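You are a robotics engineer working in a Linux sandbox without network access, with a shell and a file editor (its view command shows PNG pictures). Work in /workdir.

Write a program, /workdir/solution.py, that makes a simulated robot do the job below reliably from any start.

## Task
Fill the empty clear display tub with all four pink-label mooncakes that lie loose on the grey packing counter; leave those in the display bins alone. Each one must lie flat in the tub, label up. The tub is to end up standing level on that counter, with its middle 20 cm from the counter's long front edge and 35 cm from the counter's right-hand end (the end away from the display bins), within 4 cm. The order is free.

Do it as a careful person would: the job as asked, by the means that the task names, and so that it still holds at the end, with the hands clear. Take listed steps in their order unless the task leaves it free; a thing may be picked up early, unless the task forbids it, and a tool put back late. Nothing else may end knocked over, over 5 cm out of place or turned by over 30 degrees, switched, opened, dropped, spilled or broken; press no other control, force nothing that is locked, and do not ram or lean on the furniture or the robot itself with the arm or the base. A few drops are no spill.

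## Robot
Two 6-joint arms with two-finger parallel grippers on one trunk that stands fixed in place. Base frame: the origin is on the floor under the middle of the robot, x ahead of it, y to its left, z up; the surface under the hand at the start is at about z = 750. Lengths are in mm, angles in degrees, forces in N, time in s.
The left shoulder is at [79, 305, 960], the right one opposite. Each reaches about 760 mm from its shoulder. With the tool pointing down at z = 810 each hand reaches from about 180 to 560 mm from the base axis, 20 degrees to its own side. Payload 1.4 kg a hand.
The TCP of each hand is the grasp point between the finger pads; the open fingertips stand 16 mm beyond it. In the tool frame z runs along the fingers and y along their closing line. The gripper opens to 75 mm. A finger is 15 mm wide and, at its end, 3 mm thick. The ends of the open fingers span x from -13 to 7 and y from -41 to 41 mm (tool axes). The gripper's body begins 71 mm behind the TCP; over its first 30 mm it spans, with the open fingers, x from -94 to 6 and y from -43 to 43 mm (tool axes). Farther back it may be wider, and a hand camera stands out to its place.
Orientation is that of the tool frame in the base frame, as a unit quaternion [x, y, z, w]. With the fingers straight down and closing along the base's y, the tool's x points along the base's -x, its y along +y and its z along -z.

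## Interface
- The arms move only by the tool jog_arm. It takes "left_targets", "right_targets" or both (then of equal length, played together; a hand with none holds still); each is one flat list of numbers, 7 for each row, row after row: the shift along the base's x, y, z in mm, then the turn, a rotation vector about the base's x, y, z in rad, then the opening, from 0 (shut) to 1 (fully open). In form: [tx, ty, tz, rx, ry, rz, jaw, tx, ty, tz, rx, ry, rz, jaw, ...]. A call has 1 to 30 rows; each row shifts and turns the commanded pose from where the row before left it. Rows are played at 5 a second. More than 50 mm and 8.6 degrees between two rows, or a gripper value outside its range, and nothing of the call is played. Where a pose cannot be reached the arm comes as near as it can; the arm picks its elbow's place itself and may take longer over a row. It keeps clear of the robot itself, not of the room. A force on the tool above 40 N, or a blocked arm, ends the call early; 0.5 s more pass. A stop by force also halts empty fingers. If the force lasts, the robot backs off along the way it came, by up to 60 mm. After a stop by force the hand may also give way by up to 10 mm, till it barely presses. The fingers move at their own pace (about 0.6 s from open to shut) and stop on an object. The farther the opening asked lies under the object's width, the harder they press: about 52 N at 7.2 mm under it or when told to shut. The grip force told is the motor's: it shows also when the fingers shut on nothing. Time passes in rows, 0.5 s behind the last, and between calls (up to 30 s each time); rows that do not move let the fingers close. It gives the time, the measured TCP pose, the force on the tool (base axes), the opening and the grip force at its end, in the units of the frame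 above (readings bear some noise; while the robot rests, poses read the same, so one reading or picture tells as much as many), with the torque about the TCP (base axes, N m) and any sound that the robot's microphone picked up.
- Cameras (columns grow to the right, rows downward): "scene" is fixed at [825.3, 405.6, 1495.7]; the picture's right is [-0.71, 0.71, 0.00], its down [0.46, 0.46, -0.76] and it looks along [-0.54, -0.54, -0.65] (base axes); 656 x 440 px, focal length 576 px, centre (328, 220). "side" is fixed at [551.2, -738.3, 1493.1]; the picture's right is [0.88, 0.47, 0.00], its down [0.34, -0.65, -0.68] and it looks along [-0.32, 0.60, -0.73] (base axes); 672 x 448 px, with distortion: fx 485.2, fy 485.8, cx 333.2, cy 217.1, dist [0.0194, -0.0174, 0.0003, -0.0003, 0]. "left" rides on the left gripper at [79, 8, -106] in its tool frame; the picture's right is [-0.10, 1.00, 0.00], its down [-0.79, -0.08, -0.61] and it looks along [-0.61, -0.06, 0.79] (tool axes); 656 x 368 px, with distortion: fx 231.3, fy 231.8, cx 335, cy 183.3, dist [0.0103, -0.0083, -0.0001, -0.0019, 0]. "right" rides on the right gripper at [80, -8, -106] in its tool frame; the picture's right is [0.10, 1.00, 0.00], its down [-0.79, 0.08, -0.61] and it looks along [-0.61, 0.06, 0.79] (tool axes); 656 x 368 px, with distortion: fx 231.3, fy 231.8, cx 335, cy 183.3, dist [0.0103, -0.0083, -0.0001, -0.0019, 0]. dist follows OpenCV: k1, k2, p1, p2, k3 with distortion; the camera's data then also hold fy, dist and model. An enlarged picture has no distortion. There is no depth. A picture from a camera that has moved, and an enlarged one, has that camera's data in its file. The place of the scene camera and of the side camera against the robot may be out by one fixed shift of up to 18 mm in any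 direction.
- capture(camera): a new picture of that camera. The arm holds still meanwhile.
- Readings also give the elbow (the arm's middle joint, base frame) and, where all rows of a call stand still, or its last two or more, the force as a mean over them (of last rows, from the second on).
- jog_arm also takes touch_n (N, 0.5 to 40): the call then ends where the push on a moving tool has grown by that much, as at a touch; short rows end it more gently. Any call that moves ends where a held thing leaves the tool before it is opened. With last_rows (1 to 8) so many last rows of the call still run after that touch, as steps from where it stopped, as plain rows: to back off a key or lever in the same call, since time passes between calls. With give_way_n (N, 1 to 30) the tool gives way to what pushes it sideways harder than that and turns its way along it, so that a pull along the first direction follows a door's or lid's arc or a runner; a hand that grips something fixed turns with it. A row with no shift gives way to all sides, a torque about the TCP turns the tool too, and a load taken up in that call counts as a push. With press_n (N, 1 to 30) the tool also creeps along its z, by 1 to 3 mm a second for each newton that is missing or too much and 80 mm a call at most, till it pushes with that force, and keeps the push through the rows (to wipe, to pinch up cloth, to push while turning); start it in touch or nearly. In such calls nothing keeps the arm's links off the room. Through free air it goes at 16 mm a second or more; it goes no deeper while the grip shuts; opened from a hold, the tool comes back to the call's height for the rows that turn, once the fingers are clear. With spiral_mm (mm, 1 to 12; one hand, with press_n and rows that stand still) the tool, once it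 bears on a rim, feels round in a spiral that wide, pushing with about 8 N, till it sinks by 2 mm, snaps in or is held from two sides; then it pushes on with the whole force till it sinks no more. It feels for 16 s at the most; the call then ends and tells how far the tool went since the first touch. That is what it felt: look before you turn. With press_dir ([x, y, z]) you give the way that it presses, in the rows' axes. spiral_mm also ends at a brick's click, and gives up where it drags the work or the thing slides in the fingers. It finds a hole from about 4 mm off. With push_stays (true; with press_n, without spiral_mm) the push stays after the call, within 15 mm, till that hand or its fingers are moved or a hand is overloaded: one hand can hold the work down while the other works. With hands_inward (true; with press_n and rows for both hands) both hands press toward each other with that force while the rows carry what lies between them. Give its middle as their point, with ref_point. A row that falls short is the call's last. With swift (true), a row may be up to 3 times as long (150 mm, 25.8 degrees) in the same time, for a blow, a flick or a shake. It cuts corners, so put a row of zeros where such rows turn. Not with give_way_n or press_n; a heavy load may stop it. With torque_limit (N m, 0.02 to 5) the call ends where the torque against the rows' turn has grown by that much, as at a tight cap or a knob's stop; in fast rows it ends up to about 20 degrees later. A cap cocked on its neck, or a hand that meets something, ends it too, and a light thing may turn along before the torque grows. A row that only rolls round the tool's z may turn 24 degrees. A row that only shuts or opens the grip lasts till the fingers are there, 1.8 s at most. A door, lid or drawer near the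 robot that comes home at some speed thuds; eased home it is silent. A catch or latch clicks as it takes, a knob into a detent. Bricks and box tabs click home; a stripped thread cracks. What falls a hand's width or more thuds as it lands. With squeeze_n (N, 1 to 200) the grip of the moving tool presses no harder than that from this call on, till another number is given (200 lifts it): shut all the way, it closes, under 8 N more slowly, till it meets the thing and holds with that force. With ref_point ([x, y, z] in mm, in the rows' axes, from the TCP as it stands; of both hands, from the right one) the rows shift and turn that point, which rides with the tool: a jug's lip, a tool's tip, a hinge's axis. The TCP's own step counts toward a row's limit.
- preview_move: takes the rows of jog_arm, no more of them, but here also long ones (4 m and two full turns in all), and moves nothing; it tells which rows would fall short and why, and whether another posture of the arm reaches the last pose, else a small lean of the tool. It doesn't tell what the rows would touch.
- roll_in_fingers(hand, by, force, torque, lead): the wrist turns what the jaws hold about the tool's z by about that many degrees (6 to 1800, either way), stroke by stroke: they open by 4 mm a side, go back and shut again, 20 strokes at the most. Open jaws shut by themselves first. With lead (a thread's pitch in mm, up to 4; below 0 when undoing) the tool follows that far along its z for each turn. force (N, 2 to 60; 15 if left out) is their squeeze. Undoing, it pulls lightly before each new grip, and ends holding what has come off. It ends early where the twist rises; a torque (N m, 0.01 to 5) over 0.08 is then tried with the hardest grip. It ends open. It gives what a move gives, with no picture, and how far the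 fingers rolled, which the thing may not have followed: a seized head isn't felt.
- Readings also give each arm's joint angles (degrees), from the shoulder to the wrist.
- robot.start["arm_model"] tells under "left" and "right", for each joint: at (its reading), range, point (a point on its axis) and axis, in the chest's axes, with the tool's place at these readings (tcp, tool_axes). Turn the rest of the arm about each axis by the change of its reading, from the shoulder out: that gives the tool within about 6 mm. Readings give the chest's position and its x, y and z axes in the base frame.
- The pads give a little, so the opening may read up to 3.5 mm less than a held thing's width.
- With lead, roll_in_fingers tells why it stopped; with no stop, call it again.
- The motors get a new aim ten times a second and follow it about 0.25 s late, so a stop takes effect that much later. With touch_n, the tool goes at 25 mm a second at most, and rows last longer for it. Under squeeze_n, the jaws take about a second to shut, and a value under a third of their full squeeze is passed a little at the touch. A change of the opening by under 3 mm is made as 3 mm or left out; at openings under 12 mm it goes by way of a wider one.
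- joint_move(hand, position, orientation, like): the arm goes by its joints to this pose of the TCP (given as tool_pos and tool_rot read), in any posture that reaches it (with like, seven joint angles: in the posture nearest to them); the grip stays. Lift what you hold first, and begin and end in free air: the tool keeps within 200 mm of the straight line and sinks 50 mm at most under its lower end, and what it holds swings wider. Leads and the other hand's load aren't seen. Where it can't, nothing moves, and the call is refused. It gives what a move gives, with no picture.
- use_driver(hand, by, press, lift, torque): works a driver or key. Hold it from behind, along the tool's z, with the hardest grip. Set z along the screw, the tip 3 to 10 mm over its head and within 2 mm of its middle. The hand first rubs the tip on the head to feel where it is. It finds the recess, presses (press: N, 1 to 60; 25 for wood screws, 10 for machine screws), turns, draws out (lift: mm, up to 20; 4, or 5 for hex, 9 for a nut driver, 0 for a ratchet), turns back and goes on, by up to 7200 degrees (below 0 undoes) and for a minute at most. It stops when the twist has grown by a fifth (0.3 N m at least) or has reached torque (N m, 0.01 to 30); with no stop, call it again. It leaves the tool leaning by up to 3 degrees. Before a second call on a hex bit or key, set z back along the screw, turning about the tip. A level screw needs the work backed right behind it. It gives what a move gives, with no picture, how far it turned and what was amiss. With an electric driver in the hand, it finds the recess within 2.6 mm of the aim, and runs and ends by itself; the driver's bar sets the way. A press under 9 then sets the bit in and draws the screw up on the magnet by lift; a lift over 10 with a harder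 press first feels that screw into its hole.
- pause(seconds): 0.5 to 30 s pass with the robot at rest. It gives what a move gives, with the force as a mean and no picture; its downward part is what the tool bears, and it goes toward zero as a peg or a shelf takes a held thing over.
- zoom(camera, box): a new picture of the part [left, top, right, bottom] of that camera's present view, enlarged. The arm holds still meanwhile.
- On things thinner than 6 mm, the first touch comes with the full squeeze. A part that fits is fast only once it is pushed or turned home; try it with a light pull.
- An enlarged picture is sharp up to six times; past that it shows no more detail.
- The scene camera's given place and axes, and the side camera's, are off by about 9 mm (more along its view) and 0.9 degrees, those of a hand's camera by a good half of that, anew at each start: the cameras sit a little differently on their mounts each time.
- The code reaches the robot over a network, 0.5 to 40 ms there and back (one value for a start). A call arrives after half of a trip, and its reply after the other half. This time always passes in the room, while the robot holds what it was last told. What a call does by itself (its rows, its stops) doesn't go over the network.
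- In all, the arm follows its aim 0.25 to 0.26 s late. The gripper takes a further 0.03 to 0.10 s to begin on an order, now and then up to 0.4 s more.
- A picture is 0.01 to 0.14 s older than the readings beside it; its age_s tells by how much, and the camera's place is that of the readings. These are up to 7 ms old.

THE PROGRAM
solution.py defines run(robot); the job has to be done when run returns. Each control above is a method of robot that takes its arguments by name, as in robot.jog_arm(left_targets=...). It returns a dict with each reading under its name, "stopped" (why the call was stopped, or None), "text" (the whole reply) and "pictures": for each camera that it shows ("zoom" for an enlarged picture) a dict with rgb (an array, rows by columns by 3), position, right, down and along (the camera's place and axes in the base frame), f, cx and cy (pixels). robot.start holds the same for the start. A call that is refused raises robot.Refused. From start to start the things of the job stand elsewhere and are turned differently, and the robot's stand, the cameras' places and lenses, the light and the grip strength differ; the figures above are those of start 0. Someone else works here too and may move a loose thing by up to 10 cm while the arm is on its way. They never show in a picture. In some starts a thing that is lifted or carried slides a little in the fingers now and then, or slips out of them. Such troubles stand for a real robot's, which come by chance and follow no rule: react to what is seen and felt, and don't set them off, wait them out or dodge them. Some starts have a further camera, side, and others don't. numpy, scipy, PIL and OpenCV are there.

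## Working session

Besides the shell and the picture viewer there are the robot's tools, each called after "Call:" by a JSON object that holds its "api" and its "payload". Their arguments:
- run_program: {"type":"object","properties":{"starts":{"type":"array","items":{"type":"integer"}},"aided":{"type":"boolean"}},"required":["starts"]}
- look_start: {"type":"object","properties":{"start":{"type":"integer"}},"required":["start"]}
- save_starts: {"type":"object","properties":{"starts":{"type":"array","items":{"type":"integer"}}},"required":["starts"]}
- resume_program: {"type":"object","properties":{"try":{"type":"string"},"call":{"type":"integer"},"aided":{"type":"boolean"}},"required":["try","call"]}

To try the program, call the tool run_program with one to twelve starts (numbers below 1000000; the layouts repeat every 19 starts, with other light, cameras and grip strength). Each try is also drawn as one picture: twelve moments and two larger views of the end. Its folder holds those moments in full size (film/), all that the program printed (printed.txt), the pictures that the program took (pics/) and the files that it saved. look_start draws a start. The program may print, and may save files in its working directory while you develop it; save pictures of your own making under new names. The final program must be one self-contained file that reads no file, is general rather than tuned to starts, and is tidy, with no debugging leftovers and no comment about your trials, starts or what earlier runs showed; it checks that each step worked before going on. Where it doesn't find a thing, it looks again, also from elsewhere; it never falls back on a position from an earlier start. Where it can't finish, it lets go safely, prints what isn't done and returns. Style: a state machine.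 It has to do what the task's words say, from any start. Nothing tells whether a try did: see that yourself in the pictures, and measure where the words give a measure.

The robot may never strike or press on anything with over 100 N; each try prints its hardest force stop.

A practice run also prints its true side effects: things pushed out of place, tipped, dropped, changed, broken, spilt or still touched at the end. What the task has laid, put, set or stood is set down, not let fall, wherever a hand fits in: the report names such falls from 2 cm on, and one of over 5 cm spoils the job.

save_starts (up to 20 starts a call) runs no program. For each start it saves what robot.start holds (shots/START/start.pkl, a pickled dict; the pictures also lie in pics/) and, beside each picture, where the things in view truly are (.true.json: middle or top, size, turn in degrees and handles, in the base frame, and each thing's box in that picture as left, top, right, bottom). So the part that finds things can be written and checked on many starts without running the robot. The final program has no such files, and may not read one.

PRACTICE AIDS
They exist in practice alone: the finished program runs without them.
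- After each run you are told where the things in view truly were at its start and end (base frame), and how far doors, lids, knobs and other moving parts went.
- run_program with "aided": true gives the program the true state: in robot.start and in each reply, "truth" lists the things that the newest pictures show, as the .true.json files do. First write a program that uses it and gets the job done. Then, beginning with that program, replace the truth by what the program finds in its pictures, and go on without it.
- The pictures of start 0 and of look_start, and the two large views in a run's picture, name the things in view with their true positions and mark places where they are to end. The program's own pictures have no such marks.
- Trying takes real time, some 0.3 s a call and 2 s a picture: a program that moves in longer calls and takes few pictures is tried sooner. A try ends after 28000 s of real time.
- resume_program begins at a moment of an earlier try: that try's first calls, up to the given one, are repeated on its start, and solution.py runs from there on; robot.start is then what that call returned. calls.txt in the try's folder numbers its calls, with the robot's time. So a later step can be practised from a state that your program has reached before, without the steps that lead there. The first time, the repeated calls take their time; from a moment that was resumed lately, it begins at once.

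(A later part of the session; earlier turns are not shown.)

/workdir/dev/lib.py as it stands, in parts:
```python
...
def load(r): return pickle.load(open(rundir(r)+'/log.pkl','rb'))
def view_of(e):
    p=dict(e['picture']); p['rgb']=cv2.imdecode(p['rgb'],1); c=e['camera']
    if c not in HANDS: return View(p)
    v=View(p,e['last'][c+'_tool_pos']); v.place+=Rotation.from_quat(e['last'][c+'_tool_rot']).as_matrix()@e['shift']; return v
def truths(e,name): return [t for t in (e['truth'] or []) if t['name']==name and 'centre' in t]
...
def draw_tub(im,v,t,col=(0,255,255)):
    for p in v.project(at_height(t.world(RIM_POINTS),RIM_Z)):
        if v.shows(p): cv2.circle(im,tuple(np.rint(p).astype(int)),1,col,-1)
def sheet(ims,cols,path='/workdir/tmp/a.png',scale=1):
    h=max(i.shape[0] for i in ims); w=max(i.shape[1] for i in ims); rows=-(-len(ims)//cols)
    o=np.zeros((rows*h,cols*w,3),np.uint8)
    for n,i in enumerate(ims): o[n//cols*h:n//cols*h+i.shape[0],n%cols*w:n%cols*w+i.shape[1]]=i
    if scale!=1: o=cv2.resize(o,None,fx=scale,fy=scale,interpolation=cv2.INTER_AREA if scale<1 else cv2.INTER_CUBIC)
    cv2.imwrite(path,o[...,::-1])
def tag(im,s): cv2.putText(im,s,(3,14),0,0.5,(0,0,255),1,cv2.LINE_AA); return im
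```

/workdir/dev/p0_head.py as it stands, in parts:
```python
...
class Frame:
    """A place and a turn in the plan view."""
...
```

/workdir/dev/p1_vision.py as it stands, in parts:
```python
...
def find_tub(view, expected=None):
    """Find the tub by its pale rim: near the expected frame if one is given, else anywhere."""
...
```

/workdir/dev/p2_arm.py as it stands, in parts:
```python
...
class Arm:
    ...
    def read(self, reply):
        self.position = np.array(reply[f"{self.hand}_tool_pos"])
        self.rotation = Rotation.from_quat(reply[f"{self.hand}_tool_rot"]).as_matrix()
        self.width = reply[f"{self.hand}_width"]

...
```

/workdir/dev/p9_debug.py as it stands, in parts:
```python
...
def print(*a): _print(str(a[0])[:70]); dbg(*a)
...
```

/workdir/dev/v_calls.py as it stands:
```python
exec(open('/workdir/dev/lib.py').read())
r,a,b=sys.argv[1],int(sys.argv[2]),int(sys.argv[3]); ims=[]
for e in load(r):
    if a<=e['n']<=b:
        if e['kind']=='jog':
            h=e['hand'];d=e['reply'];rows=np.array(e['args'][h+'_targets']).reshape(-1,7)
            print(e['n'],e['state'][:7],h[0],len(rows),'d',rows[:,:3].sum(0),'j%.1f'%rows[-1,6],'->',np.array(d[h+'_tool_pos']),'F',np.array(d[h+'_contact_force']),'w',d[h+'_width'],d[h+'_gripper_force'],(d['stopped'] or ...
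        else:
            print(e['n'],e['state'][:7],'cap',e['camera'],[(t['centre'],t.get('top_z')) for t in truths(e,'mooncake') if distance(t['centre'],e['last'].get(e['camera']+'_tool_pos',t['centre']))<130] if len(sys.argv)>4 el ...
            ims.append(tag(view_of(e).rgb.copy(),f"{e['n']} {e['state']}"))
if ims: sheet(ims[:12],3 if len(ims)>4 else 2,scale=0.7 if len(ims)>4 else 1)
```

```bash
cd /workdir && for s in 2 5 9; do echo "== $s"; cut -c1-190 runs/011_start$s/dbg.txt; done
```

```text
== 2
[4 5s] prepare [array([4.9, 2.1, 0.7]), array([1.3, 2.9, 8. ])]
[10 12s] survey tub [372.8 -92.1] 92.1 true [371. -94. 787.] counter [ 235.6 -599.4] 0.0
      [ 410.  -418.9] y-177 b750.9 l1.06 m0.5 err[ 3.  -1.9]
      [365.7 270.5] y-105 b750.9 l1.00 m0.3 err[2.7 5.5]
      [741.1 141.7] y-46 b750.9 l1.08 m0.4 err[5.1 4.7]
      [477.6 196.5] y14 b750.9 l1.13 m0.4 err[2.6 4.5]
[10 12s] choose right [ 410.  -418.9] -> [ 327.2 -155.9]
[12 16s] inspect [ 408.7 -413.1] y-175 b750.3 l1.17 m0.3 err[1.7 3.9] pick 6/0 clutter 0 nearest 224
      follow [ -2.8  -2.7 -34.7] [ 406.5 -417. ] y-175 b752.1 l1.11 m0.2 err[-0.5 -0. ]
[18 22s] reach [ 406.5 -417. ] y-175 b752.1 l1.11 m0.2 err[-0.5 -0. ] pick 6/0
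      follow [-0.8 -1.3 -2.2] [ 405.1 -419.3] y-175 b752.2 l1.11 m0.3 err[-1.9 -2.3]
[23 28s] grip off [-0.5  1.9  0.5] z 771.7 w 55.1
[26 34s] carry slot [ 327.2 -155.9] 36/0 w 55.1 tub [372.8 -92.1] 92.1
[27 34s] aim slot [ 325.8 -155.2] 36/0 w 55.1 tub [369.3 -90. ] 94.1
[36 45s] set_down [ 324.9 -154. ] y-143 b756.7 l1.16 m0.4 err[-2.1  3. ] off slot [-1.   1.2]
[37 49s] choose left [477.6 196.5] -> [ 421.6 -148.4]
[39 52s] inspect [469.  193.3] y17 b749.4 l1.01 m0.5 err[-6.   1.3] pick 17/30 clutter 0 nearest 224
      follow [  3.9   2.3 -36.6] [477.8 192.9] y18 b746.6 l1.00 m0.6 err[2.8 0.9]
[45 59s] reach [477.8 192.9] y18 b746.6 l1.00 m0.6 err[2.8 0.9] pick 17/30
      follow [ 2.   0.3 -3.6] [480.4 194.2] y18 b746.9 l1.00 m0.9 err[5.4 2.2]
      follow [0.1 0.8 0.8] [480.8 193.8] y18 b747.5 l1.00 m0.9 err[5.8 1.8]
[52 66s] grip off [ 0.3 -0.6 -0.6] z 765.9 w 55.1
[55 72s] carry slot [ 421.6 -148.4] -27/30 w 55.1 tub [369.3 -90. ] 94.1
[56 72s] aim slot [ 423.3 -155.7] -27/30 w 55.1 tub [371.1 -97.2] 94.0
[66 85s] set_down [ 419.9 -158.2] y-25 b755.2 l1.07 m0.5 err[-1.1 -1.2] off slot [-3.4 -2.6]
[66 85s] choose left [365.7 270.5] -> [318.9 -38.7]
[68 89s] inspect [356.4 267. ] y-101 b749.7 l1.04 m0.4 err[-6.6  2. ] pick 82/5 clutter 0 nearest 220
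      follow [  1.9  -1.1 -36.1] [363.  265.4] y-102 b749.4 l1.13 m0.3 err[-0.   0.4]
[74 99s] reach [363.  265.4] y-102 b749.4 l1.13 m0.3 err[-0.   0.4] pick 73/5
      follow [ 0.5 -0.3 -2.8] [363.4 265.3] y-102 b749.9 l1.13 m0.3 err[0.4 0.3]
      follow [-0.1 -0.5  0.2] [363.6 265.2] y-102 b750.1 l1.13 m0.2 err[0.6 0.2]
[81 106s] grip off [-1.9  0.6 -2.2] z 766.9 w 55.1
[85 116s] carry slot [318.9 -38.7] -37/5 w 55.1 tub [371.1 -97.2] 94.0
[86 116s] aim slot [322.3 -33. ] -37/5 w 55.1 tub [374.4 -91.6] 93.9
[95 127s] set_down [319.4 -31.8] y144 b756.7 l1.22 m0.4 err[-3.6  3.2] off slot [-2.9  1.2]
[95 127s] choose left [741.1 141.7] -> [418.1 -26.5]
[97 131s] inspect [728.7 140.8] y-40 b748.9 l0.90 m1.0 err[-7.3  3.8] pick -29/50 clutter 386 nearest 78
      follow [ 17.6   0.9 -26.2] [740.1 131.6] y-39 b749.9 l0.88 m1.0 err[ 4.1 -5.4]
      follow [  6.    0.6 -33.8] [735.  134.1] y-39 b749.3 l0.88 m0.9 err[-1.  -2.9]
[109 141s] reach [735.  134.1] y-39 b749.3 l0.88 m0.9 err[-1.  -2.9] pick -30/50
grip: the left arm does not get to [728. 138. 794.]
[115 148s] recover 
[120 157s] survey tub [372.6 -92.3] 92.1 true [371. -94. 787.] counter [ 235.6 -599.4] 0.0
      [ 329.7 -156. ] y-144 b751.4 l1.22 m0.4 err[2.7 2. ]
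      [325.8 -30.8] y139 b751.3 l1.15 m0.3 err[2.8 4.2]
      [ 425.8 -154.4] y-29 b751.2 l1.19 m0.3 err[4.8 2.6]
      [741.6 141.1] y-44 b751.0 l1.21 m0.4 err[5.6 4.1]
[121 161s] choose left [741.6 141.1] -> [418.2 -28.6]
[123 165s] inspect [728.3 137.5] y-40 b749.4 l1.04 m1.0 err[-7.7  0.5] pick -30/50 clutter 384 nearest 81
      follow [  5.1  -0.6 -37.4] [737.4 133.1] y-38 b749.2 l1.01 m0.9 err[ 1.4 -3.9]
[131 173s] reach [737.4 133.1] y-38 b749.2 l1.01 m0.9 err[ 1.4 -3.9] pick -22/50
      follow [  4.7   1.8 -16. ] [739.5 135.8] y-38 b732.3 l1.01 m1.5 err[ 3.5 -0.2]
grip: the fingers have not passed beside the cake
[140 183s] recover 
[145 192s] survey tub [372.6 -92.3] 92.1 true [371. -94. 787.] counter [ 235.6 -599.4] 0.0
      [ 329.9 -155.9] y-144 b751.4 l1.22 m0.5 err[2.9 2.1]
      [325.9 -30.7] y141 b751.2 l1.16 m0.3 err[2.9 4.3]
      [ 425.9 -154. ] y-29 b751.1 l1.17 m0.3 err[4.9 3. ]
      [742.3 140.4] y-39 b751.0 l1.18 m0.3 err[5.3 4.4]
[146 196s] choose left [742.3 140.4] -> [418.3 -28.6]
[148 200s] inspect [731.1 137.3] y-33 b749.1 l1.03 m0.5 err[-5.9  1.3] pick -22/50 clutter 395 nearest 76
      follow [  7.7   1.7 -35.7] [738.1 136. ] y-33 b749.7 l1.00 m1.1 err[ 1.1 -0. ]
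[154 206s] reach [738.1 136. ] y-33 b749.7 l1.00 m1.1 err[ 1.1 -0. ] pick -22/50
grip: the left arm does not get to [731. 139. 795.]
[160 213s] recover 
[165 222s] survey tub [372.8 -92.5] 92.1 true [371. -94. 787.] counter [ 235.6 -599.4] 0.0
      [ 329.9 -155.8] y-144 b751.5 l1.26 m0.4 err[2.9 2.2]
      [326.2 -30.7] y140 b751.2 l1.19 m0.3 err[3.2 4.3]
      [ 426.1 -154.4] y-28 b751.1 l1.18 m0.3 err[5.1 2.6]
      [742.5 140.5] y-40 b751.0 l1.20 m0.3 err[5.5 4.5]
[166 226s] choose left [742.5 140.5] -> [418.4 -28.7]
[168 230s] inspect [730.7 137.8] y-34 b749.1 l1.06 m0.5 err[-6.3  1.8] pick 10/55 clutter 392 nearest 79
      follow [  8.4   2.9 -34.9] [743.  137.7] y-33 b749.0 l1.07 m1.3 err[6.  1.7]
[174 237s] reach [743.  137.7] y-33 b749.0 l1.07 m1.3 err[6.  1.7] pick 10/55
grip: the cake does not show before the fingers
[183 245s] recover 
[188 254s] survey tub [373.1 -92.6] 92.1 true [371. -94. 787.] counter [ 235.6 -599.4] 0.0
      [ 330.  -155.6] y-144 b751.4 l1.24 m0.4 err[3.  2.4]
      [326.6 -31.3] y138 b751.2 l1.14 m0.4 err[3.6 3.7]
      [ 426.5 -154.3] y-28 b751.0 l1.19 m0.3 err[5.5 2.7]
      [742.7 140.2] y-39 b751.0 l1.19 m0.3 err[5.7 4.2]
[189 258s] choose left [742.7 140.2] -> [418.7 -28.8]
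[191 262s] inspect [731.  136.7] y-34 b749.1 l1.05 m0.6 err[-6.   0.7] pick -30/50 clutter 383 nearest 81
      follow [  3.   -1.  -46.2] [736.8 133.5] y-34 b750.1 l0.98 m1.0 err[-0.2 -2.5]
[200 271s] reach [736.8 133.5] y-34 b750.1 l0.98 m1.0 err[-0.2 -2.5] pick -30/50
      follow [11.2  3.5 -6.8] [742.7 131.9] y-34 b747.8 l0.98 m1.4 err[ 5.7 -4.1]
      follow [ 16.    3.3 -12.1] [748.7 129.1] y-34 b744.7 l0.98 m0.9 err[11.7 -6.9]
      follow [ 10.2   2.3 -11.8] [745.2 130.5] y-34 b748.7 l0.98 m1.0 err[ 8.2 -5.5]
[214 283s] grip off [-6.4  1.8  7.6] z 775.3 w 52.4
[218 291s] carry slot [418.7 -28.8] 29/35 w 48.6 tub [373.1 -92.6] 92.1
[219 291s] aim slot [420.2 -30.2] 29/35 w 48.6 tub [375.7 -94.8] 93.1
[230 303s] set_down [420.2 -33.9] y23 b755.6 l0.99 m0.3 err[3.2 0.1] off slot [-0.1 -3.7]
[230 303s] choose 
[230 303s] measure shift [  59.9 -154.6] tub [375.7 -94.8] 93.1 true [371. -94. 787.] counter [ 235.6 -599.4] 0.0 w 74.5
[239 324s] take_tub shift [  59.9 -154.6] tub [366.  -92.6] 94.2 true [371. -94. 787.] counter [ 235.6 -599.4] 0.0 w 4.1
[246 336s] slide_tub shift [  59.9 -154.6] tub [ 426.  -247.2] 94.2 true [371. -94. 787.] counter [ 235.6 -599.4] 0.0 w 75.1
[248 338s] measure shift [ 8.7 -6.2] tub [ 423.6 -239.6] 94.5 true [ 424. -245.  787.] counter [ 244.6 -602.5] 2.0 w 75.1
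Done: the four cakes lie in the tub, and it stands at its place.
[249 341s] finish 
== 5
[4 6s] prepare [array([-2.7,  1. ,  2.9]), array([-3. ,  5.5,  5.5])]
[10 14s] survey tub [ 413.3 -131.6] 10.5 true [ 410. -129.  787.] counter [ 231.3 -646.1] -0.8
      [473.7 222.4] y57 b750.9 l1.11 m0.4 err[ 7.7 -1.6]
      [ 330.2 -369. ] y169 b750.8 l1.03 m0.3 err[ 1.2 -5. ]
      [587.2 234.6] y116 b750.8 l0.98 m1.1 err[ 8.2 -2.4]
      [270.8 150. ] y174 b751.1 l1.20 m0.5 err[ 4.8 -1. ]
[10 14s] choose left [473.7 222.4] -> [ 483.  -167.5]
[12 18s] inspect [479.6 212.3] y60 b750.4 l1.17 m0.4 err[ 13.6 -11.7] pick 60/40 clutter 0 nearest 161
      follow [  1.6  10.4 -35.4] [468.8 219.1] y65 b750.2 l1.05 m1.3 err[ 2.8 -4.9]
      follow [  0.7   1.2 -37.5] [469.8 219.2] y65 b750.4 l1.05 m1.3 err[ 3.8 -4.8]
[21 29s] reach [469.8 219.2] y65 b750.4 l1.05 m1.3 err[ 3.8 -4.8] pick 60/40
      follow [ 0.4  2.9 -2.7] [467.5 221.5] y65 b750.0 l1.05 m1.4 err[ 1.5 -2.5]
      follow [-0.6  4.2 -0.4] [467.5 221.4] y65 b751.1 l1.05 m1.6 err[ 1.5 -2.6]
[28 36s] grip off [ 2.5 -1.2 -0.4] z 769.7 w 54.2
[31 46s] carry slot [ 483.  -167.5] -40/40 w 54.2 tub [ 413.3 -131.6] 10.5
aim: the tub does not stay in its place
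[46 72s] recover 
[51 80s] survey tub [ 413.4 -131.9] 10.4 true [ 410. -129.  787.] counter [ 231.3 -646.1] -0.8
      [474.8 222.1] y58 b750.9 l1.21 m0.5 err[ 7.8 -1.9]
      [ 330.1 -369.2] y169 b750.8 l1.02 m0.3 err[ 1.1 -5.2]
      [586.9 234.5] y115 b750.8 l0.98 m0.8 err[ 7.9 -2.5]
      [270.9 149.5] y175 b750.9 l1.17 m0.6 err[ 4.9 -1.5]
[51 80s] choose right [ 330.1 -369.2] -> [ 361.1 -190.3]
[53 84s] inspect [ 321.8 -367. ] y169 b749.7 l1.11 m0.3 err[-7.2 -3. ] pick -14/0 clutter 0 nearest 274
      follow [  1.9   2.8 -37.3] [ 326.3 -363.9] y169 b750.6 l1.10 m0.3 err[-2.7  0.1]
[59 89s] reach [ 326.3 -363.9] y169 b750.6 l1.10 m0.3 err[-2.7  0.1] pick -22/0
      follow [ 1.4  2.4 -3.5] [ 327.9 -362.3] y169 b750.2 l1.10 m0.3 err[-1.1  1.7]
      follow [ 1.1  1.3 -0.7] [ 328.3 -361.8] y169 b750.1 l1.10 m0.3 err[-0.7  2.2]
[66 96s] grip off [ 1.3 -1.6  0.7] z 769.8 w 55.5
[69 104s] carry slot [ 361.1 -190.3] 60/0 w 55.5 tub [ 413.4 -131.9] 10.4
[70 104s] aim slot [ 359.  -188.3] 60/0 w 55.5 tub [ 412.  -130.4] 9.8
[80 116s] set_down [ 356.6 -194.1] y-113 b755.2 l1.16 m0.3 err[-2.4 -5.1] off slot [-2.5 -5.8]
[81 120s] choose left [474.8 222.1] -> [ 481.2 -167.1]
[83 123s] inspect [480.8 211.6] y59 b750.6 l1.26 m0.5 err[ 13.8 -12.4] pick 60/40 clutter 0 nearest 164
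      follow [  0.1   7.4 -29. ] [469.9 219.6] y64 b749.8 l1.10 m1.5 err[ 2.9 -4.4]
      follow [ -1.1  -0.9 -33.9] [470.3 218.5] y64 b751.1 l1.10 m1.5 err[ 3.3 -5.5]
[94 135s] reach [470.3 218.5] y64 b751.1 l1.10 m1.5 err[ 3.3 -5.5] pick 60/40
      follow [ 0.9  3.3 -4. ] [469.  220.6] y64 b750.4 l1.10 m1.4 err[ 2.  -3.4]
      follow [ 2.7  2.  -0.1] [469.3 223.3] y64 b750.4 l1.10 m1.3 err[ 2.3 -0.7]
[101 142s] grip off [ 0.4 -3.  -0.4] z 769.0 w 54.9
[104 151s] carry slot [ 481.2 -167.1] -40/40 w 54.9 tub [ 412.  -130.4] 9.8
aim: the tub does not stay in its place
[119 177s] recover 
[124 185s] survey tub [ 413.3 -131.5] 10.4 true [ 410. -129.  787.] counter [ 231.3 -646.1] -0.8
      [ 363.2 -191.4] y-111 b751.3 l1.25 m0.3 err[ 4.2 -2.4]
      [477.1 225.7] y60 b750.9 l1.19 m0.5 err[ 8.1 -1.3]
      [586.7 234.9] y115 b750.8 l0.98 m0.8 err[ 7.7 -2.1]
      [272.9 150.7] y176 b750.8 l0.91 m0.9 err[ 6.9 -0.3]
[125 189s] choose left [477.1 225.7] -> [ 483.  -167.4]
[127 192s] inspect [482.8 215.6] y61 b750.6 l1.25 m0.4 err[ 13.8 -11.4] pick 61/40 clutter 0 nearest 157
      follow [  5.6   9.8 -39.6] [473.2 223.9] y66 b748.8 l1.07 m1.3 err[ 4.2 -3.1]
      follow [ -0.8  -0.8 -32.6] [472.3 222.4] y66 b750.6 l1.07 m1.1 err[ 3.3 -4.6]
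[137 204s] reach [472.3 222.4] y66 b750.6 l1.07 m1.1 err[ 3.3 -4.6] pick 68/35
      follow [-0.4  1.6 -3.9] [470.5 221.8] y66 b750.6 l1.07 m1.3 err[ 1.5 -5.2]
      follow [1.1 1.7 0.1] [470.4 223.2] y66 b750.5 l1.07 m1.3 err[ 1.4 -3.8]
[144 211s] grip off [ 1.1 -1.4 -0.8] z 768.7 w 54.6
[148 222s] carry slot [ 483.  -167.4] -40/40 w 54.6 tub [ 413.3 -131.5] 10.4
aim: the tub does not stay in its place
[163 249s] recover 
[168 257s] survey tub [ 413.5 -131.5] 10.5 true [ 410. -129.  787.] counter [ 231.3 -646.1] -0.8
      [ 363.1 -191.5] y-112 b751.2 l1.27 m0.3 err[ 4.1 -2.5]
      [476.8 223.2] y64 b750.9 l1.23 m0.5 err[ 7.8 -0.8]
      [586.8 234.9] y114 b750.8 l0.97 m0.8 err[ 7.8 -2.1]
      [272.6 150.5] y176 b750.8 l0.91 m0.9 err[ 6.6 -0.5]
[169 261s] choose left [476.8 223.2] -> [ 483.2 -167.4]
[171 264s] inspect [482.1 212.8] y64 b750.6 l1.24 m0.5 err[ 13.1 -11.2] pick 60/40 clutter 0 nearest 162
      follow [  3.8  10.6 -38.6] [472.8 220.5] y69 b749.2 l1.09 m1.4 err[ 3.8 -3.5]
      follow [  0.7  -1.9 -36. ] [473.3 220.7] y69 b749.4 l1.09 m1.0 err[ 4.3 -3.3]
[181 276s] reach [473.3 220.7] y69 b749.4 l1.09 m1.0 err[ 4.3 -3.3] pick 68/35
      follow [ 3.7  3.9 -2.4] [471.2 227. ] y69 b749.8 l1.09 m1.6 err[2.2 3. ]
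[186 282s] grip off [ 2.  -4.7  0.8] z 769.6 w 54.6
[190 292s] carry slot [ 483.2 -167.4] -40/40 w 54.6 tub [ 413.5 -131.5] 10.5
aim: the tub does not stay in its place
[205 318s] recover 
[210 326s] survey tub [ 413.6 -131.3] 10.5 true [ 410. -129.  787.] counter [ 231.3 -646.1] -0.8
      [ 363.2 -191.3] y-111 b751.3 l1.27 m0.3 err[ 4.2 -2.3]
      [478.4 227.4] y64 b750.9 l1.22 m0.5 err[ 7.4 -0.6]
      [587.2 235. ] y114 b750.8 l0.97 m0.8 err[ 8.2 -2. ]
      [272.8 150.6] y176 b750.8 l0.90 m0.9 err[ 6.8 -0.4]
[211 330s] choose left [478.4 227.4] -> [ 483.3 -167.2]
[213 333s] inspect [484.  217.2] y64 b750.6 l1.23 m0.5 err[ 13.  -10.8] pick 61/40 clutter 0 nearest 153
      follow [  5.8   7.1 -38.3] [474.4 225.8] y69 b748.2 l1.07 m1.1 err[ 3.4 -2.2]
      follow [  0.3  -4.2 -31.6] [474.3 226.4] y69 b749.3 l1.07 m1.1 err[ 3.3 -1.6]
[223 345s] reach [474.3 226.4] y69 b749.3 l1.07 m1.1 err[ 3.3 -1.6] pick 69/35
      follow [-2.6  1.  -0.1] [472. 224.] y69 b751.6 l1.07 m1.6 err[ 1. -4.]
[229 352s] grip off [ 1.3  2.6 -0.3] z 770.3 w 52.1
[233 363s] carry slot [ 483.3 -167.2] -40/40 w 52.1 tub [ 413.6 -131.3] 10.5
aim: the tub does not stay in its place
[248 385s] recover 
[253 394s] survey tub [ 413.4 -131.7] 10.5 true [ 410. -129.  787.] counter [ 231.3 -646.1] -0.8
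      [ 362.8 -191.8] y-112 b751.3 l1.26 m0.3 err[ 3.8 -2.8]
      [478.1 224.3] y67 b750.9 l1.22 m0.5 err[ 7.1 -0.7]
      [587.  234.7] y114 b750.8 l0.98 m0.8 err[ 8.  -2.3]
      [272.5 150.2] y176 b750.8 l0.91 m0.9 err[ 6.5 -0.8]
[254 398s] choose left [478.1 224.3] -> [ 483.1 -167.6]
[256 401s] inspect [484.2 214.3] y67 b750.6 l1.25 m0.5 err[ 13.2 -10.7] pick 69/35 clutter 0 nearest 160
      follow [  1.2   7.7 -33.9] [475.  223.3] y72 b748.6 l1.10 m1.1 err[ 4.  -1.7]
      follow [ -0.6   0.  -36.5] [475.1 221.6] y72 b749.1 l1.10 m1.0 err[ 4.1 -3.4]
[266 413s] reach [475.1 221.6] y72 b749.1 l1.10 m1.0 err[ 4.1 -3.4] pick 69/35
      follow [-0.2  2.1  0.5] [471.8 223.6] y72 b751.1 l1.10 m1.7 err[ 0.8 -1.4]
[271 419s] grip off [ 2.5 -1.  -0.8] z 769.3 w 52.1
[275 429s] carry slot [ 483.1 -167.6] -40/40 w 52.1 tub [ 413.4 -131.7] 10.5
aim: the tub does not stay in its place
[290 455s] recover 
[295 464s] survey tub [ 413.2 -131.5] 10.4 true [ 410. -129.  787.] counter [ 231.3 -646.1] -0.8
      [ 362.6 -191.6] y-112 b751.4 l1.25 m0.4 err[ 3.6 -2.6]
      [478.7 223.5] y66 b750.9 l1.21 m0.4 err[ 7.7 -1.5]
      [586.7 234.8] y115 b750.8 l0.98 m0.8 err[ 7.7 -2.2]
      [272.8 150.6] y176 b750.8 l0.90 m0.9 err[ 6.8 -0.4]
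[296 468s] choose left [586.7 234.8] -> [465.5 -73. ]
[298 471s] inspect [596.5 227.1] y109 b750.6 l1.28 m0.4 err[17.5 -9.9] pick 16/20 clutter 68 nearest 132
reach: the cake does not show before the fingers
[307 481s] recover 
[312 488s] survey tub [ 413.5 -132.3] 10.5 true [ 410. -129.  787.] counter [ 231.3 -646.1] -0.8
      [ 362.9 -192.3] y-111 b751.4 l1.25 m0.4 err[ 3.9 -3.3]
      [478.9 222.7] y66 b750.9 l1.21 m0.4 err[ 7.9 -2.3]
      [634.5 148.2] y111 b750.8 l1.08 m0.9 err[ 7.5 -3.8]
      [272.7 149.6] y176 b750.8 l0.90 m0.9 err[ 6.7 -1.4]
[313 492s] choose left [478.9 222.7] -> [465.7 -73.8]
[315 496s] inspect [483.9 213.8] y67 b750.6 l1.22 m0.5 err[ 12.9 -11.2] pick 69/25 clutter 0 nearest 158
      follow [  4.5   7.6 -40.3] [476.3 221.1] y71 b749.7 l1.07 m0.9 err[ 5.3 -3.9]
      follow [ -0.3   1.5 -37.5] [475.6 219.6] y71 b749.8 l1.07 m0.9 err[ 4.6 -5.4]
[324 507s] reach [475.6 219.6] y71 b749.8 l1.07 m0.9 err[ 4.6 -5.4] pick 69/25
      follow [ 2.  -0.8 -2.4] [473.8 222.2] y71 b749.9 l1.07 m1.1 err[ 2.8 -2.8]
[329 513s] grip off [ 0.6 -2.6  2.1] z 771.0 w 52.1
[333 525s] carry slot [465.7 -73.8] -67/25 w 52.1 tub [ 413.5 -132.3] 10.5
[334 525s] aim slot [459.9 -83. ] -67/25 w 52.1 tub [ 409.2 -142.8] 12.0
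[344 538s] set_down [462.8 -92.5] y-68 b768.7 l1.16 m0.9 err[ -0.2 -19.5] off slot [ 2.9 -9.5]
[345 543s] choose right [272.7 149.6] -> [ 481.1 -182.7]
[347 547s] inspect [270.  144.5] y176 b750.3 l1.19 m0.3 err[ 4.  -6.5] pick -7/0 clutter 0 nearest 343
      follow [ -4.3   5.4 -30.8] [266.3 148.8] y175 b755.4 l1.12 m0.3 err[ 0.3 -2.2]
[354 557s] reach [266.3 148.8] y175 b755.4 l1.12 m0.3 err[ 0.3 -2.2] pick -7/0
      follow [ 0.2  2.2 -1.5] [266.1 150.2] y175 b755.6 l1.12 m0.2 err[ 0.1 -0.8]
[360 563s] grip off [ 0.1 -2.3  1.9] z 776.5 w 55.2
[364 574s] carry slot [ 481.1 -182.7] 104/0 w 55.2 tub [ 409.2 -142.8] 12.0
[365 574s] aim slot [ 480.  -173.7] 104/0 w 55.2 tub [ 409.9 -130.6] 9.5
[375 586s] set_down [ 480.2 -175.7] y-71 b754.7 l1.14 m0.4 err[-0.8 -5.7] off slot [ 0.2 -2. ]
[376 593s] choose left [634.5 148.2] -> [340.9 -93.5]
[378 597s] inspect [649.8 136.1] y107 b750.5 l1.33 m0.7 err[ 22.8 -15.9] pick -64/45 clutter 0 nearest 166
      follow [-21.9   1.9 -20. ] [630.3 150.9] y118 b764.3 l0.14 m0.9 err[ 3.3 -1.1]
      follow [ -4.2   1.9 -32.2] [628.2 155.3] y118 b764.8 l0.14 m0.8 err[1.2 3.3]
[389 609s] reach [628.2 155.3] y118 b764.8 l0.14 m0.8 err[1.2 3.3] pick -56/40
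      follow [ 1.8 -0.1 -7.6] [628.8 154.6] y118 b761.7 l0.14 m1.4 err[1.8 2.6]
      follow [ 1.7 -1.3  1. ] [628.  151.9] y118 b761.3 l0.14 m1.1 err[ 1.  -0.1]
[396 616s] grip off [-0.5  2.1 -2.1] z 778.2 w 54.6
[399 622s] carry slot [340.9 -93.5] -86/35 w 54.6 tub [ 409.9 -130.6] 9.5
[400 622s] aim slot [ 337.9 -106.2] -86/35 w 54.6 tub [ 408.  -141.5] 11.1
[410 634s] set_down [ 340.2 -120.4] y79 b771.1 l1.28 m1.3 err[ -5.8 -22.4] off slot [  2.3 -14.2]
[410 634s] choose 
[410 634s] measure shift [  27.9 -157.3] tub [ 408.  -141.5] 11.1 true [ 409. -130.  787.] counter [ 231.3 -646.1] -0.8 w 74.7
[419 657s] take_tub shift [  27.9 -157.3] tub [ 411.9 -126.7] 9.5 true [ 409. -130.  787.] counter [ 231.3 -646.1] -0.8 w 4.0
[425 668s] slide_tub shift [  27.9 -157.3] tub [ 439.8 -284. ] 9.5 true [ 409. -130.  787.] counter [ 231.3 -646.1] -0.8 w 74.7
[427 670s] measure shift [ -5.1 -21.4] tub [ 441.7 -285. ] 9.3 true [ 437. -281.  787.] counter [ 227.5 -651. ] -1.5 w 74.7
[435 686s] take_tub shift [ -5.1 -21.4] tub [ 437.1 -276.8] 9.6 true [ 437. -281.  787.] counter [ 227.5 -651. ] -1.5 w 4.0
[440 695s] slide_tub shift [ -5.1 -21.4] tub [ 432.  -298.2] 9.6 true [ 437. -281.  787.] counter [ 227.5 -651. ] -1.5 w 75.0
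[442 697s] measure shift [-1.7 -6.5] tub [ 438.5 -297.9] 9.5 true [ 434. -295.  787.] counter [ 226.2 -648.1] -1.8 w 75.0
Done: the four cakes lie in the tub, and it stands at its place.
[443 700s] finish 
== 9
[4 7s] prepare [array([-1.8, -2.1, -1.5]), array([-0.2, -2.1,  5.7])]
[10 14s] survey tub [ 359.5 -158.2] 86.3 true [ 354. -154.  787.] counter [ 239.1 -590.6] -0.2
      [ 327.4 -553.8] y-79 b750.9 l1.13 m0.4 err[ 3.4 -7.8]
      [709.1  59.3] y26 b751.0 l1.10 m0.4 err[ 9.1 -6.7]
      [471.1 204.6] y158 b750.9 l1.02 m0.4 err[ 9.1 -3.4]
      [306.7 167.2] y132 b750.9 l1.02 m0.4 err[ 7.7 -2.8]
[10 14s] choose left [471.1 204.6] -> [411.4 -99.4]
[12 18s] inspect [447.1 208.3] y162 b749.4 l1.05 m0.5 err[-14.9   0.3] pick -21/25 clutter 0 nearest 206
      follow [  7.4   4.5 -39.4] [459.  207.9] y162 b742.7 l1.10 m0.6 err[-3.  -0.1]
[18 24s] reach [459.  207.9] y162 b742.7 l1.10 m0.6 err[-3.  -0.1] pick -21/25
      follow [ 4.9  2.9 -1.7] [464.  208.5] y162 b741.8 l1.10 m1.3 err[2.  0.5]
      follow [ 1.5  1.8 -1.2] [464.6 209.4] y162 b741.9 l1.10 m0.9 err[2.6 1.4]
[25 32s] grip off [ 2.7 -0.8  2.1] z 763.0 w 54.3
[28 38s] carry slot [411.4 -99.4] -1/25 w 54.3 tub [ 359.5 -158.2] 86.3
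[29 38s] aim slot [410.8 -85.5] -1/25 w 54.3 tub [ 361.1 -146.2] 88.4
[38 50s] set_down [396.9 -83.8] y-177 b751.9 l1.19 m0.4 err[-5.1 11.2] off slot [-14.    1.7]
[38 50s] choose left [306.7 167.2] -> [302.9 -82.5]
[40 53s] inspect [284.3 178.2] y138 b749.7 l1.12 m0.4 err[-14.7   8.2] pick -44/0 clutter 0 nearest 317
      follow [  4.5   4.6 -38.1] [294.9 177.1] y137 b749.3 l1.10 m0.5 err[-4.1  7.1]
[46 58s] reach [294.9 177.1] y137 b749.3 l1.10 m0.5 err[-4.1  7.1] pick -44/0
      follow [ 3.1 -0.  -2.7] [297.  176.3] y137 b749.6 l1.10 m0.5 err[-2.   6.3]
      follow [-0.1  0.6  0.6] [297.1 176.3] y137 b749.6 l1.10 m0.6 err[-1.9  6.3]
[53 65s] grip off [ 1.6 -1.2 -0.5] z 768.1 w 55.1
[56 71s] carry slot [302.9 -82.5] -26/5 w 55.1 tub [ 361.1 -146.2] 88.4
[57 71s] aim slot [303.4 -78.1] -26/5 w 55.1 tub [ 362.  -141.4] 88.7
[66 83s] set_down [293.8 -72.6] y155 b753.8 l1.21 m0.4 err[-4.2 14.4] off slot [-9.6  5.5]
[67 88s] choose right [ 327.4 -553.8] -> [ 312.6 -202.4]
[69 91s] inspect [ 317.3 -536. ] y-71 b749.6 l1.04 m0.5 err[-6.7 10. ] pick -75/0 clutter 0 nearest 309
      follow [ -0.7   4.9 -36.9] [ 322.1 -536.6] y-73 b750.6 l1.03 m0.3 err[-1.9  9.4]
[75 97s] reach [ 322.1 -536.6] y-73 b750.6 l1.03 m0.3 err[-1.9  9.4] pick -75/0
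      follow [ 0.9  1.1 -2.2] [ 322.  -537.9] y-73 b750.6 l1.03 m0.5 err[-2.   8.1]
[80 103s] grip off [-0.9  1.1  1.8] z 771.4 w 55.4
[84 113s] carry slot [ 312.6 -202.4] 37/0 w 55.4 tub [ 362.  -141.4] 88.7
[85 113s] aim slot [ 305.7 -215.1] 37/0 w 55.4 tub [ 354.1 -153.5] 89.6
[94 125s] set_down [ 305.2 -216.5] y40 b754.7 l1.09 m0.3 err[-1.8 -6.5] off slot [-0.6 -1.4]
[95 128s] choose left [709.1  59.3] -> [ 401.7 -215.8]
[97 133s] inspect [683.9  70.3] y27 b748.7 l0.93 m0.7 err[-16.1   4.3] pick 12/50 clutter 252 nearest 91
      follow [ 13.6   5.6 -34. ] [706.   71.5] y25 b742.9 l0.89 m0.5 err[6.  5.5]
      follow [ -2.9   1.  -27. ] [700.9  73.5] y25 b746.2 l0.89 m0.6 err[0.9 7.5]
[108 144s] reach [700.9  73.5] y25 b746.2 l0.89 m0.6 err[0.9 7.5] pick 4/50
      follow [ 32.9  -7.2 -19.1] [736.8  66. ] y25 b735.0 l0.89 m1.5 err[36.8  1. ]
grip: the fingers have not passed beside the cake
[116 153s] recover 
[121 162s] survey tub [ 359.1 -157.8] 86.5 true [ 354. -154.  787.] counter [ 239.1 -590.6] -0.2
      [ 313.7 -214.3] y38 b751.4 l1.17 m0.3 err[ 6.7 -4.3]
      [304.2 -89. ] y151 b751.4 l1.25 m0.3 err[ 6.2 -2. ]
      [708.9  60.6] y19 b751.0 l1.24 m0.4 err[ 8.9 -5.4]
      [411.4 -97.2] y177 b751.2 l1.32 m0.3 err[ 9.4 -2.2]
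[122 165s] choose left [708.9  60.6] -> [ 409.2 -223. ]
[124 170s] inspect [683.8  70.7] y18 b748.8 l1.04 m0.6 err[-16.2   4.7] pick 12/50 clutter 251 nearest 91
      follow [ 11.2   6.  -25.3] [703.4  69.2] y17 b747.4 l0.97 m1.3 err[3.4 3.2]
[130 179s] reach [703.4  69.2] y17 b747.4 l0.97 m1.3 err[3.4 3.2] pick -28/45
      follow [ -3.7  -2.  -21.7] [697.9  71.4] y17 b749.9 l0.97 m1.0 err[-2.1  5.4]
grip: the fingers have not passed beside the cake
[139 189s] recover 
[144 197s] survey tub [ 359.8 -158.8] 86.3 true [ 354. -154.  787.] counter [ 239.1 -590.6] -0.2
      [ 314.4 -215.3] y37 b751.4 l1.17 m0.4 err[ 7.4 -5.3]
      [305.3 -89.5] y151 b751.2 l1.27 m0.4 err[ 7.3 -2.5]
      [710.1  59.4] y11 b751.0 l1.26 m0.5 err[10.1 -6.6]
      [406.5 -97.3] y-179 b751.0 l1.27 m0.4 err[ 4.5 -2.3]
[145 201s] choose left [710.1  59.4] -> [ 409.7 -224.2]
[147 206s] inspect [684.1  71. ] y11 b749.0 l1.07 m0.5 err[-15.9   5. ] pick 12/50 clutter 242 nearest 95
      follow [ 19.5   3.6 -35.6] [706.8  70.9] y10 b741.8 l0.93 m0.7 err[6.8 4.9]
      follow [ -7.3   1.5 -53.9] [699.4  73. ] y10 b749.8 l0.93 m1.1 err[-0.6  7. ]
[157 216s] reach [699.4  73. ] y10 b749.8 l0.93 m1.1 err[-0.6  7. ] pick 4/50
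      follow [  5.9  -3.9 -14.1] [705.3  68.5] y10 b744.5 l0.93 m0.8 err[5.3 2.5]
grip: the fingers have not passed beside the cake
[166 226s] recover 
[171 234s] survey tub [ 359.3 -158.2] 86.4 true [ 354. -154.  787.] counter [ 239.1 -590.6] -0.2
      [ 313.9 -214.6] y38 b751.4 l1.20 m0.3 err[ 6.9 -4.6]
      [304.4 -89.3] y152 b751.3 l1.24 m0.5 err[ 6.4 -2.3]
      [709.5  60.1] y11 b751.1 l1.26 m0.5 err[ 9.5 -5.9]
      [406.  -96.6] y-180 b751.0 l1.24 m0.4 err[ 4.  -1.6]
[172 238s] choose left [709.5  60.1] -> [ 409.3 -223.5]
[174 243s] inspect [684.3  70.9] y12 b748.9 l1.04 m0.5 err[-15.7   4.9] pick 12/50 clutter 255 nearest 91
      follow [ 10.1   8.6 -29.6] [701.7  69.2] y10 b746.3 l0.94 m1.2 err[1.7 3.2]
      follow [ -4.9  -1.6 -35.1] [693.   71.5] y10 b740.6 l0.94 m1.0 err[-7.   5.5]
[183 254s] reach [693.   71.5] y10 b740.6 l0.94 m1.0 err[-7.   5.5] pick -28/45
grip: the cake does not show before the fingers
[192 264s] recover 
[197 272s] survey tub [ 360.  -158.4] 86.3 true [ 354. -154.  787.] counter [ 239.1 -590.6] -0.2
      [ 314.3 -214.7] y37 b751.4 l1.16 m0.3 err[ 7.3 -4.7]
      [305.2 -89.2] y150 b751.3 l1.24 m0.4 err[ 7.2 -2.2]
      [710.1  60.3] y-0 b751.1 l1.27 m0.4 err[10.1 -6.7]
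      [412.1 -97.8] y179 b751.1 l1.34 m0.3 err[10.1 -2.8]
[198 276s] choose left [710.1  60.3] -> [ 403.9 -223.3]
[200 281s] inspect [684.  72.] y0 b749.1 l1.06 m0.5 err[-16.   5.] pick 4/50 clutter 239 nearest 91
      follow [ 17.1   4.3 -39.3] [704.6  72.1] y1 b741.8 l0.91 m0.7 err[4.6 5.1]
      follow [ -1.9   0.5 -24.4] [701.9  73.7] y1 b749.2 l0.91 m1.1 err[1.9 6.7]
[210 290s] reach [701.9  73.7] y1 b749.2 l0.91 m1.1 err[1.9 6.7] pick 4/50
      follow [ -6.1   1.9 -32.3] [702.4  73.1] y1 b747.7 l0.91 m1.1 err[2.4 6.1]
grip: the fingers have not passed beside the cake
[216 297s] recover 
[221 305s] survey tub [ 359.1 -158.1] 86.4 true [ 354. -154.  787.] counter [ 239.1 -590.6] -0.2
      [ 313.5 -214.4] y38 b751.4 l1.17 m0.3 err[ 6.5 -4.4]
      [304.3 -89. ] y150 b751.4 l1.24 m0.3 err[ 6.3 -2. ]
      [708.6  61.4] y-0 b751.1 l1.27 m0.4 err[ 8.6 -5.6]
      [405.7 -96.6] y-179 b751.0 l1.25 m0.4 err[ 3.7 -1.6]
[222 309s] choose left [708.6  61.4] -> [ 409.  -223.4]
[224 314s] inspect [684.3  71.8] y1 b748.9 l1.05 m0.6 err[-15.7   4.8] pick 4/50 clutter 245 nearest 91
      follow [ 18.4   3.7 -38.7] [705.   70.9] y0 b741.5 l0.82 m0.8 err[5.  3.9]
      follow [ -4.8   2.  -24.6] [698.7  73.1] y0 b748.5 l0.82 m0.9 err[-1.3  6.1]
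[234 323s] reach [698.7  73.1] y0 b748.5 l0.82 m0.9 err[-1.3  6.1] pick 4/50
      follow [ 7.5 -2.1 -4.5] [704.9  70.3] y0 b744.1 l0.82 m1.1 err[4.9 3.3]
      follow [-6.9  4.4  2.7] [699.5  74.5] y0 b749.8 l0.82 m0.7 err[-0.5  7.5]
      follow [ 7.1 -1.5  2.8] [706.1  72.2] y0 b745.4 l0.82 m0.5 err[6.1 5.2]
[249 336s] grip off [-2.7  2.1  2.1] z 766.5 w 55.6
[252 343s] carry slot [ 409.  -223.4] -40/40 w 55.6 tub [ 359.1 -158.1] 86.4
[255 345s] aim slot [ 412.6 -211.2] -33/40 w 55.6 tub [ 361.2 -147.1] 87.6
[265 358s] set_down [ 396.5 -206.8] y-35 b751.0 l0.97 m0.5 err[-5.5 11.2] off slot [-16.1   4.5]
[265 358s] choose 
[265 358s] measure shift [ 79.4 -94.4] tub [ 361.2 -147.1] 87.6 true [ 354. -154.  787.] counter [ 239.1 -590.6] -0.2 w 74.5
[274 379s] take_tub shift [ 79.4 -94.4] tub [ 347.3 -152.2] 89.1 true [ 354. -154.  787.] counter [ 239.1 -590.6] -0.2 w 4.3
[281 391s] slide_tub shift [ 79.4 -94.4] tub [ 426.7 -246.6] 89.1 true [ 354. -154.  787.] counter [ 239.1 -590.6] -0.2 w 74.8
[283 393s] measure shift [1.1 2.6] tub [ 430.  -245.7] 91.3 true [ 431. -253.  787.] counter [ 248.  -602.3] 2.8 w 74.8
Done: the four cakes lie in the tub, and it stands at its place.
[284 396s] finish 
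```

```bash
cd /workdir && python3 dev/v_calls.py 11:9 97 116 t | cut -c1-170
```

```text
97 inspect cap left [([700.0, 66.0, 762.0], None)]
98 reach l 12 d [ 48.3 -26.1   2.6] j1.0 -> [633.6  82.9 909.4] F [-9.4  7.9 -2. ] w 75.1 0.1   
99 reach cap left [([700.0, 66.0, 762.0], None)]
100 reach l 3 d [8.3 0.1 0.3] j1.0 -> [643.3  79.1 903. ] F [ 5.2 -2.7  1.1] w 75.1 0.1   
101 reach l 7 d [ 41.7 -15.  -91.7] j1.0 -> [687.   64.1 822.6] F [-10.9   4.9  -0.3] w 75.1 0.1   
102 reach l 3 d [ -3.8  -1.6 -26. ] j1.0 -> [683.4  64.6 797.9] F [-1.   0.3  1.4] w 75.1 0.0   
103 reach l 1 d [ 4.7 -0.4  3. ] j1.0 -> [687.3  63.1 799.3] F [ 3.6 -2.9  0.7] w 75.1 0.1   
104 reach l 1 d [-3.2  0.9  1.9] j1.0 -> [685.2  64.6 795.9] F [12.1 -6.5 -1.8] w 75.1 0.0   
105 reach cap left [([700.0, 66.0, 762.0], None)]
106 reach l 2 d [12.5  8.1 17.2] j1.0 -> [696.1  71.2 816.6] F [-6.3  2.2  2.4] w 75.1 0.0   
107 reach l 3 d [  1.5   0.1 -22.7] j1.0 -> [696.3  72.2 792.2] F [-4.7  1.6  3.2] w 75.1 0.1   
108 reach cap left [([700.0, 66.0, 762.0], None)]
109 grip l 1 d [-0.7 -3.1 13. ] j1.0 -> [694.7  73.9 789.1] F [14.8 -7.  -3.9] w 75.1 0.1   
110 grip l 2 d [ -5.2  -1.1 -26. ] j1.0 -> [694.7  70.2 782.2] F [ 9.1 -4.3  0.2] w 75.1 0.2   
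111 grip l 2 d [  0.2   7.9 -11.7] j1.0 -> [694.5  74.8 775. ] F [-4.5  2.4  2.5] w 75.1 0.1   
112 grip l 1 d [-0.  -7.7 -1.8] j1.0 -> [696.   70.6 773.1] F [ 3.8 -2.2  0.2] w 75.1 0.0   
113 grip cap left [([700.0, 65.0, 762.0], 774.0)]
114 recover l 7 d [0. 0. 0.] j1.0 -> [695.9  70.7 772.7] F [-2.9  1.4  0.8] w 75.1 0.1   
115 recover l 3 d [ 2.3  0.8 49.1] j1.0 -> [690.4  72.7 794.9] F [ 0.   0.3 -1.9] w 75.1 0.0   
116 recover l 7 d [-39.5  14.5 104.9] j1.0 -> [658.3  86.2 908.9] F [ 8.3 -3.7 -1.1] w 75.1 0.1   
```

View /workdir/tmp/a.png

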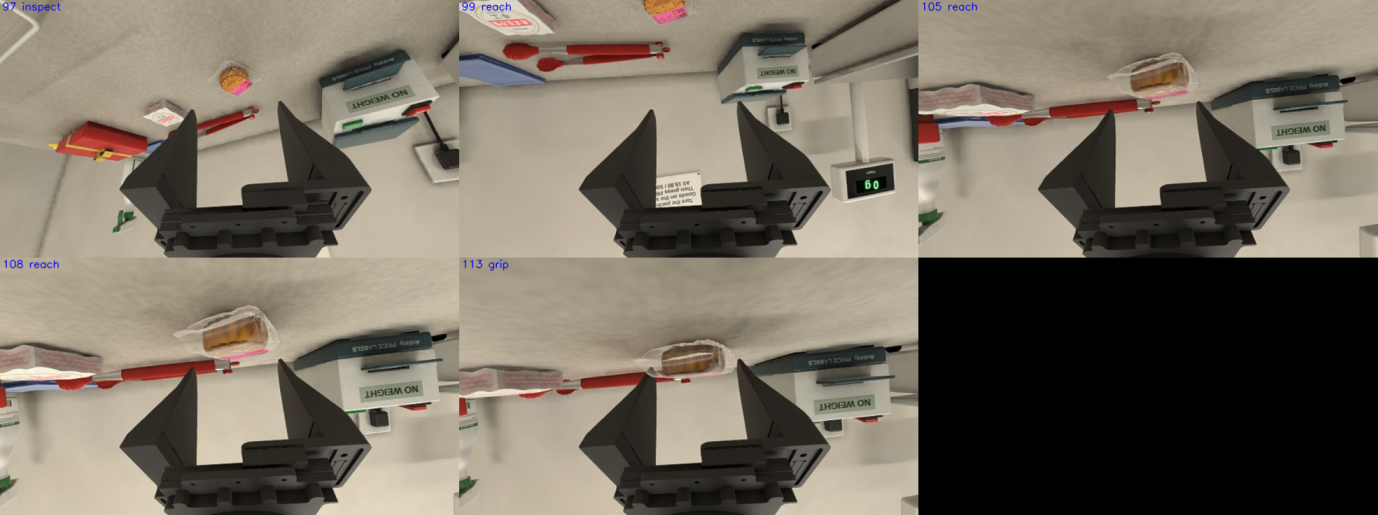

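```bash
cd /workdir && python3 dev/v_calls.py 11:5 29 40 | cut -c1-170; cat > dev/v_aim.py <<'E'
exec(open('/workdir/dev/lib.py').read())
ims=[]
for r in sys.argv[1:]:
  for e in load(r):
    if e['kind']=='cap' and e['state']=='aim' and len(ims)<12:
        v=view_of(e); T=truths(e,'clear display tub'); s=find_tub(v,Frame(*e['tub']))
        im=v.rgb.copy(); draw_tub(im,s.view,s.tub)
        print(r,e['n'],e['camera'],np.array(e['last'][e['camera']+'_tool_pos']),'exp',e['tub'][0],'got',s.tub.xy,'%.1f'%s.tub.yaw,'tilt',s.tilt,'dz %.1f'%(s.view.pivot[2]-v.pivot[2]),s.sides,'%.0f'%s.score,T and T[0]['centre'])
        ims.append(tag(im,f"{e['n']}"))
sheet(ims[:6],3,scale=0.7)
E
python3 dev/v_aim.py 11:5
```

```text
29 carry l 4 d [ 3.2 -1.3 42.7] j0.0 -> [464.9 214.9 805.6] F [-0.4 -0.3 -5. ] w 54.2 3.0   
30 carry l 6 d [-13.6   1.6  99.6] j0.0 -> [454.5 217.1 905.1] F [ 0.5  1.2 -2.2] w 54.2 3.0   
31 carry l 29 d [  -8.5 -347.7   -9.7] j0.0 -> [ 447.5 -128.1  906.5] F [-4.1  6.2 -2.2] w 54.2 3.2   
32 aim cap left 
33 aim l 3 d [-18.   60.9   6.2] j0.0 -> [427.6 -70.8 902.8] F [ 6.5 -7.7  1.4] w 54.2 3.4   
34 aim cap left 
35 aim l 4 d [ 23.4 -66.9  -4.8] j0.0 -> [ 453.2 -134.1  908.4] F [-5.1  7.8 -0.7] w 54.2 3.3   
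36 aim cap left 
37 aim l 13 d [-114.6  -11.1    7.8] j0.0 -> [ 340.1 -144.2  902.9] F [ 5.2 -4.6 -1.5] w 54.2 3.3   
38 recover l 30 d [101.2 320.1  -6.8] j0.0 -> [437.5 168.7 908.3] F [ 2.9 -2.3  1.2] w 54.2 3.0   
39 recover l 9 d [14.  45.6  0.3] j0.0 -> [451.2 215.2 908.1] F [-3.7  1.  -0.3] w 54.2 3.1   
40 recover l 7 d [  10.8    1.2 -105.3] j0.0 -> [466.6 214.6 805.9] F [-2.1 -0.3  1.2] w 54.2 3.6   
11:5 32 left [ 447.5 -128.1  906.5] exp [ 413.3 -131.6] got [390.9 -77.3] 16.3 tilt [1.6 3. ] dz -0.0 [  0. 222. 162.   0.] 48 [410.0, -129.0, 787.0]
11:5 34 left [427.6 -70.8 902.8] exp [390.9 -77.3] got [ 418.4 -138.3] 11.8 tilt [6.3 0.5] dz -7.8 [108. 240. 108.   0.] 65 [410.0, -129.0, 787.0]
11:5 36 left [ 453.2 -134.1  908.4] exp [ 418.4 -138.3] got [ 439.7 -210.7] 20.2 tilt [0.5 2.3] dz -0.0 [  0. 270. 168.   0.] 61 [410.0, -129.0, 787.0]
11:5 70 right [ 360.2 -193.8  904.3] exp [ 413.4 -131.9] got [ 412.  -130.4] 9.8 tilt [ 1.2 -0.9] dz 2.5 [144. 228. 102. 204.] 101 [410.0, -129.0, 787.0]
11:5 105 left [ 449.5 -128.4  906.5] exp [ 412.  -130.4] got [391.  -77.5] 16.2 tilt [1.7 3.1] dz -0.0 [  0. 234. 162.   0.] 50 [410.0, -129.0, 787.0]
11:5 107 left [424.3 -72.  903.1] exp [391.  -77.5] got [ 417.8 -138.7] 11.8 tilt [6.3 0.5] dz -8.1 [114. 222. 114.   0.] 63 [410.0, -129.0, 787.0]
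11:5 109 left [ 453.1 -134.5  908.3] exp [ 417.8 -138.7] got [ 438. -210.] 19.3 tilt [0.5 2.2] dz -0.0 [  0. 258. 192.   0.] 59 [410.0, -129.0, 787.0]
11:5 149 left [ 450.4 -129.9  906.9] exp [ 413.3 -131.5] got [ 434.1 -206.5] 18.6 tilt [0.4 2. ] dz 0.0 [  0. 204. 156.   0.] 44 [410.0, -129.0, 787.0]
11:5 151 left [ 333.  -136.3  900.5] exp [ 434.1 -206.5] got [ 460.7 -315.6] 13.0 tilt [ 2.  -0.2] dz -2.0 [192. 108. 120. 204.] 65 [410.0, -129.0, 787.0]
11:5 153 left [ 366.  -235.5  909.4] exp [ 460.7 -315.6] got [ 405.7 -223.7] 3.9 tilt [-0.4 -4.3] dz 1.8 [  0. 294.  12. 144.] 63 [410.0, -129.0, 787.0]
11:5 191 left [ 449.  -129.4  906.9] exp [ 413.5 -131.5] got [391.6 -78.6] 16.0 tilt [1.8 3.2] dz -0.0 [  0. 252. 162.   0.] 55 [410.0, -129.0, 787.0]
11:5 193 left [427.2 -71.1 903.6] exp [391.6 -78.6] got [ 418.6 -138.9] 11.9 tilt [6.3 0.5] dz -5.9 [108. 210. 102.   0.] 48 [410.0, -129.0, 787.0]
```

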